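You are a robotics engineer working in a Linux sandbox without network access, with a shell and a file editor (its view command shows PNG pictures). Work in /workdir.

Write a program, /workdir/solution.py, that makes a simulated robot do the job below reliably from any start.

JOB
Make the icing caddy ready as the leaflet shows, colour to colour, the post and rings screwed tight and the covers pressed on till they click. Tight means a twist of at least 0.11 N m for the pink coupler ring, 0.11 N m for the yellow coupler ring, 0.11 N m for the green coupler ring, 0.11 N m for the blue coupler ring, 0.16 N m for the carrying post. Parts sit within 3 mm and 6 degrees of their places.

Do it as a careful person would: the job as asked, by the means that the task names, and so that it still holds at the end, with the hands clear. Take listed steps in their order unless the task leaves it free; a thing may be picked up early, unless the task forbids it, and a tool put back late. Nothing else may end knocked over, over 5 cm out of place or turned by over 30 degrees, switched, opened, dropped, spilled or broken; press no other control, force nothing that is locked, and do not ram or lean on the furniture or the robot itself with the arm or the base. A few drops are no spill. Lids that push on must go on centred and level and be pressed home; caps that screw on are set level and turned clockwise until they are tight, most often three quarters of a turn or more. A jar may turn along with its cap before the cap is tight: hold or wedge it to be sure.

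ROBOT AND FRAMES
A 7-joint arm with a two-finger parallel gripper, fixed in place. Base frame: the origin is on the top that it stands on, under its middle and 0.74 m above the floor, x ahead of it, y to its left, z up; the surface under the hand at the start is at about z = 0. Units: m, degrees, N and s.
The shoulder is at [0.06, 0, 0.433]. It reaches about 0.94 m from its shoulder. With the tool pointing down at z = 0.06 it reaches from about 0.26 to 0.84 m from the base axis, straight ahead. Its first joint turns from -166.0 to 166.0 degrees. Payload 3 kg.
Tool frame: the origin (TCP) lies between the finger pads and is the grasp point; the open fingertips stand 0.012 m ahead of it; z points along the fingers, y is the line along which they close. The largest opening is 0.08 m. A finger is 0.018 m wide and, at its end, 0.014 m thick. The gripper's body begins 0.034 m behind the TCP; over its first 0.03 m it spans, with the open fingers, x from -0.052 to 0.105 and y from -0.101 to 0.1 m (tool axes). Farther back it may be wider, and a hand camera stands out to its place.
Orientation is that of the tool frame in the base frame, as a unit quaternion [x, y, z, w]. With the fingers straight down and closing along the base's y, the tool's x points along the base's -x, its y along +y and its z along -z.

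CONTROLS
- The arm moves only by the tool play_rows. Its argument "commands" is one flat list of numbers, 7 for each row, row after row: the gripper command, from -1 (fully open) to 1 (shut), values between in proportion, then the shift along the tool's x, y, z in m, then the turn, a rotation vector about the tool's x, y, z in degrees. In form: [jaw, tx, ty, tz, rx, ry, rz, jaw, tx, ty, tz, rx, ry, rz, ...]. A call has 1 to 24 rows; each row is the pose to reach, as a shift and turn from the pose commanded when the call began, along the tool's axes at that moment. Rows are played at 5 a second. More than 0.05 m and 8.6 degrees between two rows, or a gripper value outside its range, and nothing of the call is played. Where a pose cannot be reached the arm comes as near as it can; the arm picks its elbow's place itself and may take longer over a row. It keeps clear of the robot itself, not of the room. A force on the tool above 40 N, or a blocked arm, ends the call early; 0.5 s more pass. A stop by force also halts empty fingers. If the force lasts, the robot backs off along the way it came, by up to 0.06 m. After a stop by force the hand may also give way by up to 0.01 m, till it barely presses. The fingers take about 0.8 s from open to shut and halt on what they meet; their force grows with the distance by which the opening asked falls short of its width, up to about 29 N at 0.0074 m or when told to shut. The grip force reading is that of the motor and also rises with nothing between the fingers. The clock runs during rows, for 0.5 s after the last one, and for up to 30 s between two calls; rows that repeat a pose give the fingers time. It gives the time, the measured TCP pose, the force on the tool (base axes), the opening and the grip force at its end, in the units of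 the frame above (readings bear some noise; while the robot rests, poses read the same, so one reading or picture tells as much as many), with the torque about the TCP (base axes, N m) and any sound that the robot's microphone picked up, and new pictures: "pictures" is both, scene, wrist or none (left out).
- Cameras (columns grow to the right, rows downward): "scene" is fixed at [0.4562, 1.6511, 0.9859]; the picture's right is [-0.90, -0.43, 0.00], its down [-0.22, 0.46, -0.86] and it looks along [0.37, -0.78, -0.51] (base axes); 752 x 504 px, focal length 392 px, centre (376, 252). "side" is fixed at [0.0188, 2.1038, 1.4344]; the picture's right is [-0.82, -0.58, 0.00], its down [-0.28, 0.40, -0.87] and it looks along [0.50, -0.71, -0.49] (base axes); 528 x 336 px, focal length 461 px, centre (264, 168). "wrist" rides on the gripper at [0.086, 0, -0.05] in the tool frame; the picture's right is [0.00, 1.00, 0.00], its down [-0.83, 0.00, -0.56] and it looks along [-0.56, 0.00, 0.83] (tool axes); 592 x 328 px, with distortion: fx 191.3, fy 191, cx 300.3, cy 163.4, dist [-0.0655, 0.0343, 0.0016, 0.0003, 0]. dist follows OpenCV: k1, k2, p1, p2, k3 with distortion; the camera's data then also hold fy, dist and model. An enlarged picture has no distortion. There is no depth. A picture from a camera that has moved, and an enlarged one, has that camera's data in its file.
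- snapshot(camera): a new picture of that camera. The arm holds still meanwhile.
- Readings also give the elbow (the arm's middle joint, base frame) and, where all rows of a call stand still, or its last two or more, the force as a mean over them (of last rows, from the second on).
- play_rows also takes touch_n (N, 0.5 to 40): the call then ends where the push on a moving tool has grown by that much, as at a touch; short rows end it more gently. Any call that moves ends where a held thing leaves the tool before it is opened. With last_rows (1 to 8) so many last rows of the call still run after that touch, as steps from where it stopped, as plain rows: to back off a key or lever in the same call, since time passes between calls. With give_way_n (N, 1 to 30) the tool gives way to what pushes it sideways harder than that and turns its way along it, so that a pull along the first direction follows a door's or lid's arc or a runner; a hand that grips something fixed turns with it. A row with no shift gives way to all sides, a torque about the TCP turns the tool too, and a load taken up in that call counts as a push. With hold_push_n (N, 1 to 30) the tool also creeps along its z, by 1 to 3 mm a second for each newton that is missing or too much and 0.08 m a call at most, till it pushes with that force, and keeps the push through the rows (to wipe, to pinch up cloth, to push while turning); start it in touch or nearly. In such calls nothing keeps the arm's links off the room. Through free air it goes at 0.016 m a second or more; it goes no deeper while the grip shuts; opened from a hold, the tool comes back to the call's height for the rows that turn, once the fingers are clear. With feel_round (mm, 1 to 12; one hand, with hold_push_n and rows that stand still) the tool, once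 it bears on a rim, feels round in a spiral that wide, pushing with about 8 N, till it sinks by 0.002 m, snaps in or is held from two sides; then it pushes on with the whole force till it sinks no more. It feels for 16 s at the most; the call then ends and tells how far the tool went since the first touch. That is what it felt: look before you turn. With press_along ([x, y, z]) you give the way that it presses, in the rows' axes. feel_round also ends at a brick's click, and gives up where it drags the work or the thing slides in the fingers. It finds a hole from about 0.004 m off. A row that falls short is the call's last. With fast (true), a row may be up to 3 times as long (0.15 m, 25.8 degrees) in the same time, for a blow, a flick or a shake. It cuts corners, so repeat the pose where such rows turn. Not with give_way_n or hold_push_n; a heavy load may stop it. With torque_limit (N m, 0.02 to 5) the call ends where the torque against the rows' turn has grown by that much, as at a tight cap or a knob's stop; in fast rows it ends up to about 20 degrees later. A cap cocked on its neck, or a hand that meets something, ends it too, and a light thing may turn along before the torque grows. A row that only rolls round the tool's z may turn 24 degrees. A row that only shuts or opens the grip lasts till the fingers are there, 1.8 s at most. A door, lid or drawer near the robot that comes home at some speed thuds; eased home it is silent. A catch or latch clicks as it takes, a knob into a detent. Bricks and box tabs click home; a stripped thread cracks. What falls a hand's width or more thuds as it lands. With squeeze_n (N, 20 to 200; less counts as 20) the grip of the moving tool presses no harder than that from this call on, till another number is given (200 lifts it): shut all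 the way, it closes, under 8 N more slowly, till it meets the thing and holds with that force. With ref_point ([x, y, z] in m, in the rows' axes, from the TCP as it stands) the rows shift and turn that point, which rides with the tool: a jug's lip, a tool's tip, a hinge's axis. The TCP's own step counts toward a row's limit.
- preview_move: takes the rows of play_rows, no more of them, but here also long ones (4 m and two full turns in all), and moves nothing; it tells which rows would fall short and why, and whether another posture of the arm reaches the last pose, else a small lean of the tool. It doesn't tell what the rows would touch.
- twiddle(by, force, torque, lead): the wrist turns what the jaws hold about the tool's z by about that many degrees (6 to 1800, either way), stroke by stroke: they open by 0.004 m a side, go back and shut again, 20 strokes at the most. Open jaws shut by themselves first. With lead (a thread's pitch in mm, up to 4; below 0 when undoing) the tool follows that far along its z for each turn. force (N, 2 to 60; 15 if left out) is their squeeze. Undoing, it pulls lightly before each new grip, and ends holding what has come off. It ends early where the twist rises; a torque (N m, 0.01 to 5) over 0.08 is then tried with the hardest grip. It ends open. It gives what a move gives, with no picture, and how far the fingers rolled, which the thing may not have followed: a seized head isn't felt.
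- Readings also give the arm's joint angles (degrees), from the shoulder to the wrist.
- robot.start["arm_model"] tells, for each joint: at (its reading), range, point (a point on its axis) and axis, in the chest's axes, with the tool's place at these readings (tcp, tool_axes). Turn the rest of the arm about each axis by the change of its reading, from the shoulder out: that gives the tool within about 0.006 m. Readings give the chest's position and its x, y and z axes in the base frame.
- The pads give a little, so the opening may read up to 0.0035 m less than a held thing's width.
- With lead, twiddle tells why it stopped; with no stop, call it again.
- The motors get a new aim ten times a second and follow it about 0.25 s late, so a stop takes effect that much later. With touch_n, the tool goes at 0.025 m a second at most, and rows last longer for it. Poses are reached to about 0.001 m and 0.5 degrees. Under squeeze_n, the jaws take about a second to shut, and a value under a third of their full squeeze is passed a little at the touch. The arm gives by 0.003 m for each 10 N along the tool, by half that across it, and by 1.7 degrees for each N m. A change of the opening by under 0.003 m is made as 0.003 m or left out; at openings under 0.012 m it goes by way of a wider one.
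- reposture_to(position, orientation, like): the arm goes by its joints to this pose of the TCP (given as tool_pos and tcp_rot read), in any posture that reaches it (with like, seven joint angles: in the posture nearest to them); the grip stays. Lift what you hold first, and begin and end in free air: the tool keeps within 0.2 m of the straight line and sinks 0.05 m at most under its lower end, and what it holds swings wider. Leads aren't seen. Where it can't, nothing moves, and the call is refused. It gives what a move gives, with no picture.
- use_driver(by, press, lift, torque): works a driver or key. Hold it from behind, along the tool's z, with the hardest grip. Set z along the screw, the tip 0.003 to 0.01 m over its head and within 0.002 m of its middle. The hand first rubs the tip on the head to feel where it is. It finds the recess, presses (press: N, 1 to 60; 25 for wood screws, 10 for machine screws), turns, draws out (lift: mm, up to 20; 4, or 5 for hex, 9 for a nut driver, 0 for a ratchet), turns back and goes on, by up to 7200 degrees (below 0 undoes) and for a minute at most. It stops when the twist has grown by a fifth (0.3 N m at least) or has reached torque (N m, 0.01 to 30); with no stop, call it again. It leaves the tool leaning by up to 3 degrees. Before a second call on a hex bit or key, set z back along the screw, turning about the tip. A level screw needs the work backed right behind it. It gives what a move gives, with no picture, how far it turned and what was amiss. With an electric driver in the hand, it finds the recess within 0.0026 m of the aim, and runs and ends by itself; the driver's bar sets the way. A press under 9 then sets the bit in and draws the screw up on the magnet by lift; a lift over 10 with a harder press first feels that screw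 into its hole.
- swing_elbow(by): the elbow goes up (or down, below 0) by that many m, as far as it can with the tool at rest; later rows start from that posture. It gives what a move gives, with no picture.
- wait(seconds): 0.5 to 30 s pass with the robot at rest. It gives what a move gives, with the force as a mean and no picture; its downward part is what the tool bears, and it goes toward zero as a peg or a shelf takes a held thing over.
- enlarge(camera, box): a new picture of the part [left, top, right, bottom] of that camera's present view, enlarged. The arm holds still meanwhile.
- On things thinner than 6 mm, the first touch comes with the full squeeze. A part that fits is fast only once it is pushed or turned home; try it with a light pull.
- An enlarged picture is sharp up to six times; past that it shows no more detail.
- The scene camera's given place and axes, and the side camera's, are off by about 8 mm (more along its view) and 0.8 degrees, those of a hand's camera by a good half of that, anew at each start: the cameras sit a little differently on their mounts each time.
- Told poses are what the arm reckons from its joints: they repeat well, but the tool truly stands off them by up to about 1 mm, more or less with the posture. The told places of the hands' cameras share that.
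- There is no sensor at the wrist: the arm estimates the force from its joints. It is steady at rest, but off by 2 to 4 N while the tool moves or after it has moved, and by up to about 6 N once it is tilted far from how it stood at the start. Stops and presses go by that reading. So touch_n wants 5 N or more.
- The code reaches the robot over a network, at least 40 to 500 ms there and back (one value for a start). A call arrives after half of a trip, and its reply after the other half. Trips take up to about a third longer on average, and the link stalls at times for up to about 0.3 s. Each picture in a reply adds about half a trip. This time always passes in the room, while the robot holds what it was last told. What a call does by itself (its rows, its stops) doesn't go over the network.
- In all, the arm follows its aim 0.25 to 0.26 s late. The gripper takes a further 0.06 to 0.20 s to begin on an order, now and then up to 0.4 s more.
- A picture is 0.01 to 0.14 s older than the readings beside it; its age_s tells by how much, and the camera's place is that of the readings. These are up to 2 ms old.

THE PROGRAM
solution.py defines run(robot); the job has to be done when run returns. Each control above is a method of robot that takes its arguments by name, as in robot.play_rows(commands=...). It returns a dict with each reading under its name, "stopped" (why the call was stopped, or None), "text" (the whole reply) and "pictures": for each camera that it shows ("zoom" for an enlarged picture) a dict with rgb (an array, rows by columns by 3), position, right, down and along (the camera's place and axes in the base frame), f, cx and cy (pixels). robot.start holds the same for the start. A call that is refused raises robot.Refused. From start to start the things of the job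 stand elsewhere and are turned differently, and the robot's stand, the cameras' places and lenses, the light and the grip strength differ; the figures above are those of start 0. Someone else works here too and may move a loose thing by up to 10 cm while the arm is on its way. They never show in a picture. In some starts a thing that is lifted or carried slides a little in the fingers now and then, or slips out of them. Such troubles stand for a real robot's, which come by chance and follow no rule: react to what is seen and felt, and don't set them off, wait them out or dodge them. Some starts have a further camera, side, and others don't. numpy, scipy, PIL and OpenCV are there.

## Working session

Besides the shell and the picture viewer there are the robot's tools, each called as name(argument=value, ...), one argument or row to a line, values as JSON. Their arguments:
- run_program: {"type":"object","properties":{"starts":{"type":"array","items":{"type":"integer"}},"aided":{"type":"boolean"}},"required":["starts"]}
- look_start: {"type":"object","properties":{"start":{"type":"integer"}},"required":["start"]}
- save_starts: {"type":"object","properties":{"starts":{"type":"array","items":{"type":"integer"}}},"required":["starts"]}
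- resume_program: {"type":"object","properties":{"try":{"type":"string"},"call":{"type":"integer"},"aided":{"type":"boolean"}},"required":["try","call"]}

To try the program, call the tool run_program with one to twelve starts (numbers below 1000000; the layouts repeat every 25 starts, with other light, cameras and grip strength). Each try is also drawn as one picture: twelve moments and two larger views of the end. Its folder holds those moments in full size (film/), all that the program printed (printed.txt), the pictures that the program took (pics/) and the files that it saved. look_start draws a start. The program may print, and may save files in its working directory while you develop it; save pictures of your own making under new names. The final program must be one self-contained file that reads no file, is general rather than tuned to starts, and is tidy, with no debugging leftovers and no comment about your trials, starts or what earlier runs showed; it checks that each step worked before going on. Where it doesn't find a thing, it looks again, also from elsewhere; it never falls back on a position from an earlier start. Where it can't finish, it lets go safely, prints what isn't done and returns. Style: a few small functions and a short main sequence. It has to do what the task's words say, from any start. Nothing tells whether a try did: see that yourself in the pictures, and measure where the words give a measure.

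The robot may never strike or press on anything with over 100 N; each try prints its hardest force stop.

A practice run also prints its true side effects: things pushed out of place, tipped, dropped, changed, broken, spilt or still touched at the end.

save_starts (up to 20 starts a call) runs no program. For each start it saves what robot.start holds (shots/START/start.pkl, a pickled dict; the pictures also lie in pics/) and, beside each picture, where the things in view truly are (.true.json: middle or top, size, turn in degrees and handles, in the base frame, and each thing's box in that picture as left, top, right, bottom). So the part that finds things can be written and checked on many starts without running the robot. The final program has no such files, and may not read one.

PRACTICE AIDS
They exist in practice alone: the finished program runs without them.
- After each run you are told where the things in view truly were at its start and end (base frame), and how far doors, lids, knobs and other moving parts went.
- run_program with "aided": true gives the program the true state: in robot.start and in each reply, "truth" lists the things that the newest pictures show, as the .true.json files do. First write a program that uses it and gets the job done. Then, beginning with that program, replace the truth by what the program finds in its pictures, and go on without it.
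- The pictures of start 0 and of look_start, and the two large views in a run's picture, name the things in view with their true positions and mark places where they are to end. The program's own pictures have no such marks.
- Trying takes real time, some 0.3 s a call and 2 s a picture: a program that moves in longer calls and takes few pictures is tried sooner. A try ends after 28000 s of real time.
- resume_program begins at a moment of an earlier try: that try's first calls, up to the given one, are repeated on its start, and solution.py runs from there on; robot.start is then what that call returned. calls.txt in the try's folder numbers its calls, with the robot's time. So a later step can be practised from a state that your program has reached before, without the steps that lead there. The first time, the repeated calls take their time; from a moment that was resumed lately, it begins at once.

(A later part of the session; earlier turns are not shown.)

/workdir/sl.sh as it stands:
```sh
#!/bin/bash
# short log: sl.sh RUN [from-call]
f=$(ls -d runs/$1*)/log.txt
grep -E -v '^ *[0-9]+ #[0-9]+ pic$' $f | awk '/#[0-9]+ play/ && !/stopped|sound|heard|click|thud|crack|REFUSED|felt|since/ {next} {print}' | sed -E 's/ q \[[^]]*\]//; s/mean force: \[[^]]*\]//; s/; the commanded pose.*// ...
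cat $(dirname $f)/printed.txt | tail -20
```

run_program(
  starts=[0],
)

```text
start 0: the program ran to its end; ended at 1356 s after 516 calls; force stops 1, the hardest at 49 N; side effects: none; picture: runs/018_start0/film.png
truly, at the start (base frame, m): pink icing bottle middle [0.823, 0.088, 0.065], turned -41.0 degrees; star piping tip middle [0.568, 0.435, 0.032], turned 21.0 degrees; yellow icing bottle middle [0.621, 0.047, 0.065], turned 122.0 degrees; star piping tip middle [0.6, 0.378, 0.032], turned -112.0 degrees; green icing bottle middle [0.728, 0.049, 0.065], turned -98.0 degrees; star piping tip middle [0.859, 0.221, 0.008], turned -45.0 degrees; blue icing bottle middle [0.55, 0.098, 0.065], turned -13.0 degrees; star piping tip middle [0.542, 0.474, 0.032], turned -160.0 degrees; pink coupler ring middle [0.439, 0.204, 0.023], turned 44.0 degrees; pink tip cover middle [0.471, 0.529, 0.028], turned -119.0 degrees; yellow coupler ring middle [0.24, 0.551, 0.023], turned -15.0 degrees; yellow tip cover middle [0.328, 0.337, 0.028], turned -72.0 degrees; green coupler ring middle [0.392, 0.646, 0.023], turned 88.0 degrees; green tip cover middle [0.392, 0.26, 0.028], turned -100.0 degrees; blue coupler ring middle [0.147, 0.44, 0.017], turned -48.0 degrees; blue tip cover middle [0.255, 0.428, 0.028], turned -89.0 degrees
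truly, at the end (base frame, m): pink icing bottle middle [0.602, 0.174, 0.075], turned 45.0 degrees; yellow icing bottle middle [0.546, 0.231, 0.075], turned 45.0 degrees; green icing bottle middle [0.463, 0.313, 0.075], turned -136.0 degrees; blue icing bottle middle [0.407, 0.37, 0.075], turned 135.0 degrees; pink coupler ring middle [0.602, 0.174, 0.113], turned -2.0 degrees; pink tip cover middle [0.602, 0.174, 0.139], turned 12.0 degrees; yellow coupler ring middle [0.546, 0.231, 0.113], turned 123.0 degrees; yellow tip cover middle [0.546, 0.231, 0.139], turned 3.0 degrees; green coupler ring middle [0.463, 0.313, 0.113], turned 25.0 degrees; green tip cover middle [0.463, 0.313, 0.139], turned 161.0 degrees; blue coupler ring middle [0.407, 0.37, 0.113], turned -86.0 degrees; blue tip cover middle [0.407, 0.37, 0.139], turned 93.0 degrees; carrying post middle [0.504, 0.272, 0.11], turned -31.0 degrees; icing caddy middle [0.509, 0.276, 0.038], turned 135.0 degrees; icing caddy leaflet middle [0.345, 0.058, 0.133], turned 137.0 degrees; icing work board middle [0.53, 0.297, 0.013], turned 135.0 degrees
Trouble: the green bottle is no longer where it was
Trouble: the arm was stopped on its way (stopped in row 4: the held thing left the tool; the commanded pose is now the measured one)
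Trouble: the arm was stopped on its way (stopped in row 2: the force on the tool passed its limit at 49 N (the readings are from after the stop); the commanded pose is now the measured one)
Trouble: things lie otherwise than was planned for
The caddy is ready.
```

```bash
cd /workdir && cp -r src tmp/src_v2 && ./sl.sh 018 | grep -v -E "STATE|options" | cut -c1-170 | head -150
```

```text
    75 found pink bottle 0.499 34.7 [0.82 0.09 0.06] 0.00404 False
    78 found yellow bottle 0.693 105 [0.62 0.05 0.06] 0.00577 False
    80 found green bottle 0.614 75 [0.73 0.05 0.06] 0.000788 False
    82 found blue bottle 0.697 106 [0.55 0.1  0.06] 0.00367 False
   108 found post 0.632 65.9 [0.72 0.19 0.03] 88.3 False
   110 found pink ring 0.826 92.9 [0.44 0.2  0.02] 0.000797 False
   112 found yellow ring 0.815 90.2 [0.24 0.55 0.02] 0.000765 False
   114 found green ring 0.871 96 [0.39 0.65 0.02] 0.00172 False
   116 found blue ring 0.723 97.6 [0.15 0.44 0.02] 90 False
   117 found pink cover 0.735 72.8 [0.47 0.53 0.03] 90 False
   119 found yellow cover 0.752 65.5 [0.33 0.34 0.03] 90 False
   120 found green cover 0.791 73.9 [0.39 0.26 0.03] 90 False
   121 found blue cover 0.795 74.3 [0.26 0.43 0.03] 90 False
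   132 found tip 0.771 86.4 [0.6  0.38 0.03] 0.00178 False
   132 found tip 0.741 78.1 [0.57 0.44 0.03] 0.00158 False
   132 found tip 0.777 44.5 [0.54 0.47 0.03] 0.000386 False
   132 found tip 0.607 26.1 [0.86 0.22 0.01] 107 False
   144 PLAN green cover None 2.28 90 0.028 0.04 [0.39 0.26 0.03] 90
   170 refit green cover 0.628 18.9 [-0.18 -0.77 -0.01] [177.87  27.6    0.  ]
   177 PLAN green cover None 2.28 -90 0.028 0.04 [0.39 0.26 0.03] 90
   185 refit green cover 0.591 15.5 [ 0.08 -0.21 -0.01] [0.   0.   0.12]
   202 grip green cover 0.899 17.5 [0.25 0.57 0.02] [ 2.61 -1.53 -0.01]
   222 PLAN post None 5.49 -82.5 0.012 0.024 [0.72 0.19 0.03] 88.3
   238 refit post 0.759 52.5 [ 1.74 -3.17 -0.01] [-0.01  0.01  0.67]
   256 grip post 0.781 29.7 [ 0.21  0.02 -1.17] [-0.17  0.31  0.13]
   269 PLAN post middle 3.34 45 0.032 0.044 [0.16 0.65 0.01] 88.3
   282 refit post 0.746 53.6 [ 1.1   0.25 -0.  ] [-0.    0.   -0.28]
   298 grip post 0.782 50.9 [-0.3   0.53 -0.36] [ 0.86  1.72 -0.02]
   298 caddy 0.915 69.5 [-0.53 -0.14 -0.02]
   303 #73 play 10r j1.00 [14.6 -0.1 15.2] [-0.2  0.1  0. ] {'touch_n': 7} -> t225.3 [506.6 271.1 166. ] F [0.9, -1.7, 0.6] T [0.16, 0.14, -0.08] w31.0 stopped in row 8: 
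   303 touch [ 0.87 -0.21 -0.18] [0.9, -1.7, 0.6]
   307 seated post 0.795 44.6 [-1.15  0.02  5.58] 0.649
   330 screw post 270 1.17e+03
   349 screw post 270 900
   375 screw post 270 630
   392 screw post 270 360
   411 screw post 270 90
   417 #88 play 18r j1.00 [0. 0. 0.] [  0.   0. -90.] {'hold_push_n': 4, 'torque_limit': 0.25} -> t288.9 [503.5 276.  160.6] F [0.3, 8.2, -0.2] T [-0.12, 0.25, -0.28] w30
   423 screw post 270 2.69
   431 twist 0.3
   434 seated post 0.767 51.3 [-0.59 -0.01  0.49] 0.225
   438 PLAN blue bottle blue 1.17 0 0.025 0.037 [0.55 0.1  0.06] 0.00367
   449 refit blue bottle 0.779 60.9 [-0.68 -0.01 -0.  ] [-0.   -0.    1.68]
   471 grip blue bottle 0.829 36 [ 0.2  -0.28 -0.58] [-0.32 -0.03 -0.14]
   471 caddy 0.936 39.1 [-0.52  0.02  0.16]
   479 #104 play 13r j1.00 [-0.   0.4 32.1] [ 0.  -0.  -0.1] {'touch_n': 7} -> t332.5 [406.9 369.8 114.1] F [1.8, -0.5, 3.7] T [-0.07, 0.24, -0.09] w24.1 stopped in row 1
   479 touch [ 0.09  0.09 -1.22] [1.8, -0.5, 3.7]
   482 seated blue bottle 0.776 54.6 [ 0.12 -0.47 -0.88] 0.445
   483 PLAN yellow bottle yellow 1.92 -7.5 0.025 0.037 [0.62 0.05 0.06] 0.00577
   488 refit yellow bottle 0.785 61.6 [-0.65 -0.5   0.  ] [-0.   -0.    0.04]
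   501 grip yellow bottle 0.849 35.5 [-0.46 -0.08 -0.13] [-0.02 -0.12 -0.01]
   501 caddy 0.868 29.5 [-0.91  0.16  0.09]
   508 #115 play 13r j1.00 [-4.7  0.1 32.4] [ 0.2 -0.  -0.3] {'touch_n': 7} -> t357.6 [546.6 231.  114. ] F [-1.3, 0.2, 0.7] T [-0.1, -0.13, -0.11] w24.5 stopped in row 1
   508 touch [-0.02  0.22 -0.82] [-1.3, 0.2, 0.7]
   512 seated yellow bottle 0.733 41.9 [-1.58  1.33 -0.38] 0.259
   513 PLAN green bottle green 1.92 -7.5 0.025 0.037 [0.73 0.05 0.06] 0.000788
   518 refit green bottle 0.352 -7.67 [-0.61  0.37 -0.  ] [ 0.   -0.   -0.71]
   518 TROUBLE the green bottle is no longer where it was
   530 found green bottle 0.591 106 [0.73 0.05 0.06] 0.0131 True
   531 PLAN green bottle green 1.92 -7.5 0.025 0.037 [0.73 0.05 0.06] 0.0131
   541 refit green bottle 0.569 27.1 [ 0.23 -0.62  0.  ] [ 0.   -0.01 -0.19]
   558 grip green bottle 0.801 37.3 [ 0.06 -0.1  -0.21] [-0.04 -0.05  0.05]
   558 caddy 0.919 23.3 [-0.69  0.02 -0.16]
   566 #137 play 13r j1.00 [-3.9  0.1 32.2] [ 0.1  0.  -0.3] {'touch_n': 7} -> t407.1 [463.9 313.6 114.2] F [0.6, -0.6, 1.6] T [0.06, 0.16, -0.07] w24.5 stopped in row 12
   566 touch [ 0.54  0.18 -0.84] [0.6, -0.6, 1.6]
   570 seated green bottle 0.774 51.3 [-0.21 -0.72 -0.2 ] 0.193
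   572 PLAN pink bottle pink 1.17 0 0.025 0.037 [0.82 0.09 0.06] 0.0125
   579 refit pink bottle 0.485 13.7 [-0.22 -0.48  0.  ] [-0.   -0.    0.71]
   594 grip pink bottle 0.779 33.7 [-0.82  0.86 -2.51] [-1.04 -0.75 -0.04]
   594 caddy 0.927 23.7 [-0.65 -0.11  0.18]
   601 #149 play 13r j1.00 [ 0.4  0.4 32.8] [0.2 0.1 0.1] {'touch_n': 7} -> t435.4 [603.7 172.2 115. ] F [1.3, -1.0, 0.4] T [0.11, 0.21, -0.12] w23.6  | stopped in row 13
   601 touch [ 0.05  0.01 -3.06] [1.3, -1.0, 0.4]
   605 seated pink bottle 0.816 60.8 [-0.61 -0.82 -0.53] 0.281
   607 PLAN tip pink 1.39 0 0.0202 0.0322 [0.6  0.38 0.03] 0.00178
   613 refit tip 0.701 32.8 [-0.49 -0.15  0.  ] [-0.   -0.    3.53]
   626 grip tip 0.739 19.3 [-0.03 -0.11 -0.69] [ 0.26  0.74 -0.  ]
   626 support pink bottle 0.672 36.5 [-1.42  0.83 -0.1 ]
   632 #161 play 9r j1.00 [ 0.3 -0.1 19.7] [-0.1  0.   0. ] {'touch_n': 7} -> t461.6 [601.7 174.5 131.2] F [1.0, 1.0, -0.1] T [-0.07, 0.11, -0.09] w19.4 stopped in row 8:
   632 touch [ 0.69  0.24 -1.21] [1.0, 1.0, -0.1]
   635 seated tip 0.758 39 [ 0.84  0.64 -0.55] 0.546
   638 PLAN tip yellow 1.39 0 0.0202 0.0322 [0.57 0.44 0.03] 0.00158
   643 refit tip 0.764 39.7 [-0.64 -0.21 -0.  ] [-0.   -0.   11.81]
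   659 grip tip 0.732 17.6 [ 0.37 -0.36  0.08] [ 0.66  0.63 -0.  ]
   659 support yellow bottle 0.791 56.7 [ 1.65 -1.55 -0.09]
   664 #173 play 9r j1.00 [ 0.3 -0.2 18.9] [-0.2 -0.2  0.4] {'touch_n': 7} -> t489.8 [546.1 231.7 130.8] F [0.7, -0.3, 1.3] T [0.01, 0.17, -0.02] w19.4 stopped in row 7: 
   664 touch [-0.02  0.99 -0.23] [0.7, -0.3, 1.3]
   668 seated tip 0.773 40.3 [0.2  0.63 0.48] 0.587
   670 PLAN tip green 1.39 0 0.0202 0.0322 [0.54 0.47 0.03] 0.000386
   677 refit tip 0.699 33.2 [ 0.12 -0.46 -0.  ] [ 0.    0.   -4.74]
   697 #183 play 10r j1.00 [ -2.3 -18.7   8.8] [-0.9 -0.  22.6]  -> t519.5 [464.2 314.7 164.5] F [0.6, 2.6, 0.3] T [-0.2, 0.11, -0.08] w0.0 heard: thud | stopped in row 4
   697 TROUBLE the arm was stopped on its way (stopped in row 4: the held thing left the tool
   708 found tip 0.679 63 [0.46 0.45 0.03] 0.000346 False
   710 PLAN tip green 2.06 0 0.0202 0.0322 [0.46 0.45 0.03] 0.000346
   723 refit tip 0.685 31.3 [ 0.23 -0.25 -0.  ] [-0.  0.  0.]
   744 grip tip 0.767 20.2 [ 0.64 -0.33 -0.68] [0.2  0.81 0.  ]
   744 support green bottle 0.745 47.2 [-1.51  0.68 -0.08]
   750 #203 play 9r j1.00 [ 0.3  0.6 19.8] [-0.1 -0.4  0.1] {'touch_n': 7} -> t570.2 [462.3 314.  131. ] F [0.5, 0.9, 0.6] T [-0.17, 0.06, -0.01] w19.4 stopped in row 7: 
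   750 touch [ 0.19  0.95 -0.96] [0.5, 0.9, 0.6]
   754 seated tip 0.721 35.4 [ 0.9   0.6  -0.36] 0.297
   756 PLAN tip None 12.7 -128 0.0202 0.0562 [0.86 0.22 0.01] 107
   767 refit tip 0.588 20.1 [ 1.11 -0.28  0.  ] [ 0.   -0.   -1.61]
   781 grip tip 0.435 1.88 [ 0.15  2.16 -1.44] [9.15 0.01 0.  ]
   787 #217 play 7r j1.00 [-4.6 -0.2  7.5] [-0.2  0.2 -0.2] {'touch_n': 7} -> t604.8 [695.8  38.2  38.1] F [-1.8, -0.6, -0.2] T [0.04, -0.1, 0.03] w18.4 the forearm leant
   794 PLAN tip None 7.08 -75 0.0202 0.0322 [0.69 0.04 0.02] 107
   800 refit tip 0.764 39.7 [ 3.42 -2.25 -0.  ] [-0.   -0.   12.82]
   818 grip tip 0.731 19.9 [-0.56  0.67 -1.68] [-0.12 -0.11  0.02]
   829 PLAN tip blue 1.39 0 0.0202 0.0322 [0.69 0.04 0.03] 0
   835 refit tip 0.771 41.1 [ 1.81 -4.74 -0.  ] [-0. -0. -5.]
   851 grip tip 0.806 21.5 [ 0.61 -0.29 -0.77] [ 0.2   0.83 -0.  ]
   852 support blue bottle 0.758 50.1 [-1.63  1.21 -0.09]
   859 #239 play 9r j1.00 [-0.2 -0.3 19.8] [ 0.2  0.1 -0. ] {'touch_n': 7} -> t661.1 [406.6 370.7 130.4] F [0.3, -0.6, 1.0] T [0.15, 0.07, -0.04] w19.1 stops so far: 1 | 
   859 touch [ 0.87  0.33 -1.34] [0.3, -0.6, 1.0]
   862 seated tip 0.725 35.4 [ 0.69  0.57 -0.01] 0.547
   862 PLAN blue ring blue 5.45 60 0.035 0.047 [0.15 0.44 0.02] 90
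   872 refit blue ring 0.747 42.3 [ 1.06  0.44 -0.  ] [-0.    0.   -0.56]
   872 PLAN blue ring blue 6.26 52.5 0.035 0.047 [0.15 0.44 0.02] 90
   877 refit blue ring 0.838 49.5 [-0.72 -0.52 -0.  ] [-0.    0.   -0.37]
   892 grip blue ring 0.541 10.7 [-0.02 -0.39 -1.03] [ 1.62 -1.59  0.02]
   892 support tip 0.47 2.94 [-0.86 -0.93 -0.2 ]
   902 #255 play 20r j1.00 [43.3 -0.1 29.8] [-0.2 -0.2  0.2] {'touch_n': 7} -> t704.3 [414.7 379.  122.7] F [1.9, 0.6, -2.4] T [-0.06, 0.19, -0.04] w32.9 stops so far: 1 
   902 touch [0.84 0.79 2.72] [1.9, 0.6, -2.4]
   905 seated blue ring 0.642 26.7 [-0.15 -1.01  3.97] 2.72
   916 #260 play 18r j1.00 [ 0. -0.  0.] [ -0.   0. -90.] {'hold_push_n': 4, 'torque_limit': 0.25} -> t715.1 [406.8 369.6 124.4] F [1.0, 0.3, 1.3] T [-0.07, 0.06, -0.07] 
   921 screw blue ring 270 690
   928 twist 0
   953 screw blue ring 270 420
   980 screw blue ring 270 150
   992 #269 play 18r j1.00 [0. 0. 0.] [ -0.  -0. -90.] {'hold_push_n': 4, 'torque_limit': 0.25} -> t749.2 [407.2 369.3 123. ] F [1.4, 1.1, 0.8] T [-0.21, 0.23, -0.28] w33
   998 screw blue ring 270 21.1
  1005 twist 0.6
  1007 seated blue ring 0.609 24.2 [ 0.47 -0.42 -0.57] 0.165
  1008 PLAN pink ring pink 1.01 0 0.035 0.047 [0.44 0.2  0.02] 0.00138
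  1015 refit pink ring 0.839 50.9 [-0.88 -0.86 -0.  ] [-0.    0.   -3.96]
  1028 grip pink ring 0.833 32 [ 0.7  -0.28 -0.87] [ 0.14 -0.03 -0.  ]
  1028 support tip 0.768 36.8 [-0.4  -0.34 -0.03]
  1037 #284 play 20r j1.00 [ 0.4  0.  51.8] [ 0.1  0.3 -0.1] {'touch_n': 7} -> t786.6 [601.2 174.9 124.9] F [0.8, 0.4, -0.3] T [-0.14, 0.17, -0.12] w33.7 stops so far: 1 
  1037 touch [ 0.66  0.11 -0.48] [0.8, 0.4, -0.3]
  1040 seated pink ring 0.652 29 [0.34 0.55 5.13] 0.258
  1073 screw pink ring 270 449
  1092 screw pink ring 270 180
  1102 #294 play 18r j1.00 [0. 0. 0.] [  0.   0. -90.] {'hold_push_n': 4, 'torque_limit': 0.25} -> t827.5 [601.2 174.1 122. ] F [0.0, 1.0, 0.1] T [-0.16, -0.01, -0.15] w3
  1110 screw pink ring 270 -12.8
  1120 twist 0.34
  1123 seated pink ring 0.607 24.1 [-0.24 -0.99 -0.38] 0.655
  1124 PLAN yellow ring yellow 1.68 0 0.035 0.047 [0.24 0.55 0.02] 0.000765
  1131 refit yellow ring 0.854 52.2 [ 0.45 -0.11 -0.  ] [ 0.    0.   -2.95]
  1155 grip yellow ring 0.815 30.3 [ 0.67 -0.27 -0.85] [-0.21 -0.35  0.  ]
  1155 support tip 0.722 34.8 [-0.91  0.89 -0.03]
  1164 #311 play 20r j1.00 [ 0.  -0.2 51.6] [0.1 0.1 0.1] {'touch_n': 7} -> t872.2 [544.5 232.4 124.3] F [0.2, 0.2, 1.6] T [-0.1, 0.04, -0.08] w33.7 stops so far: 1 | sto
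  1164 touch [ 0.03 -0.06 -0.37] [0.2, 0.2, 1.6]
```

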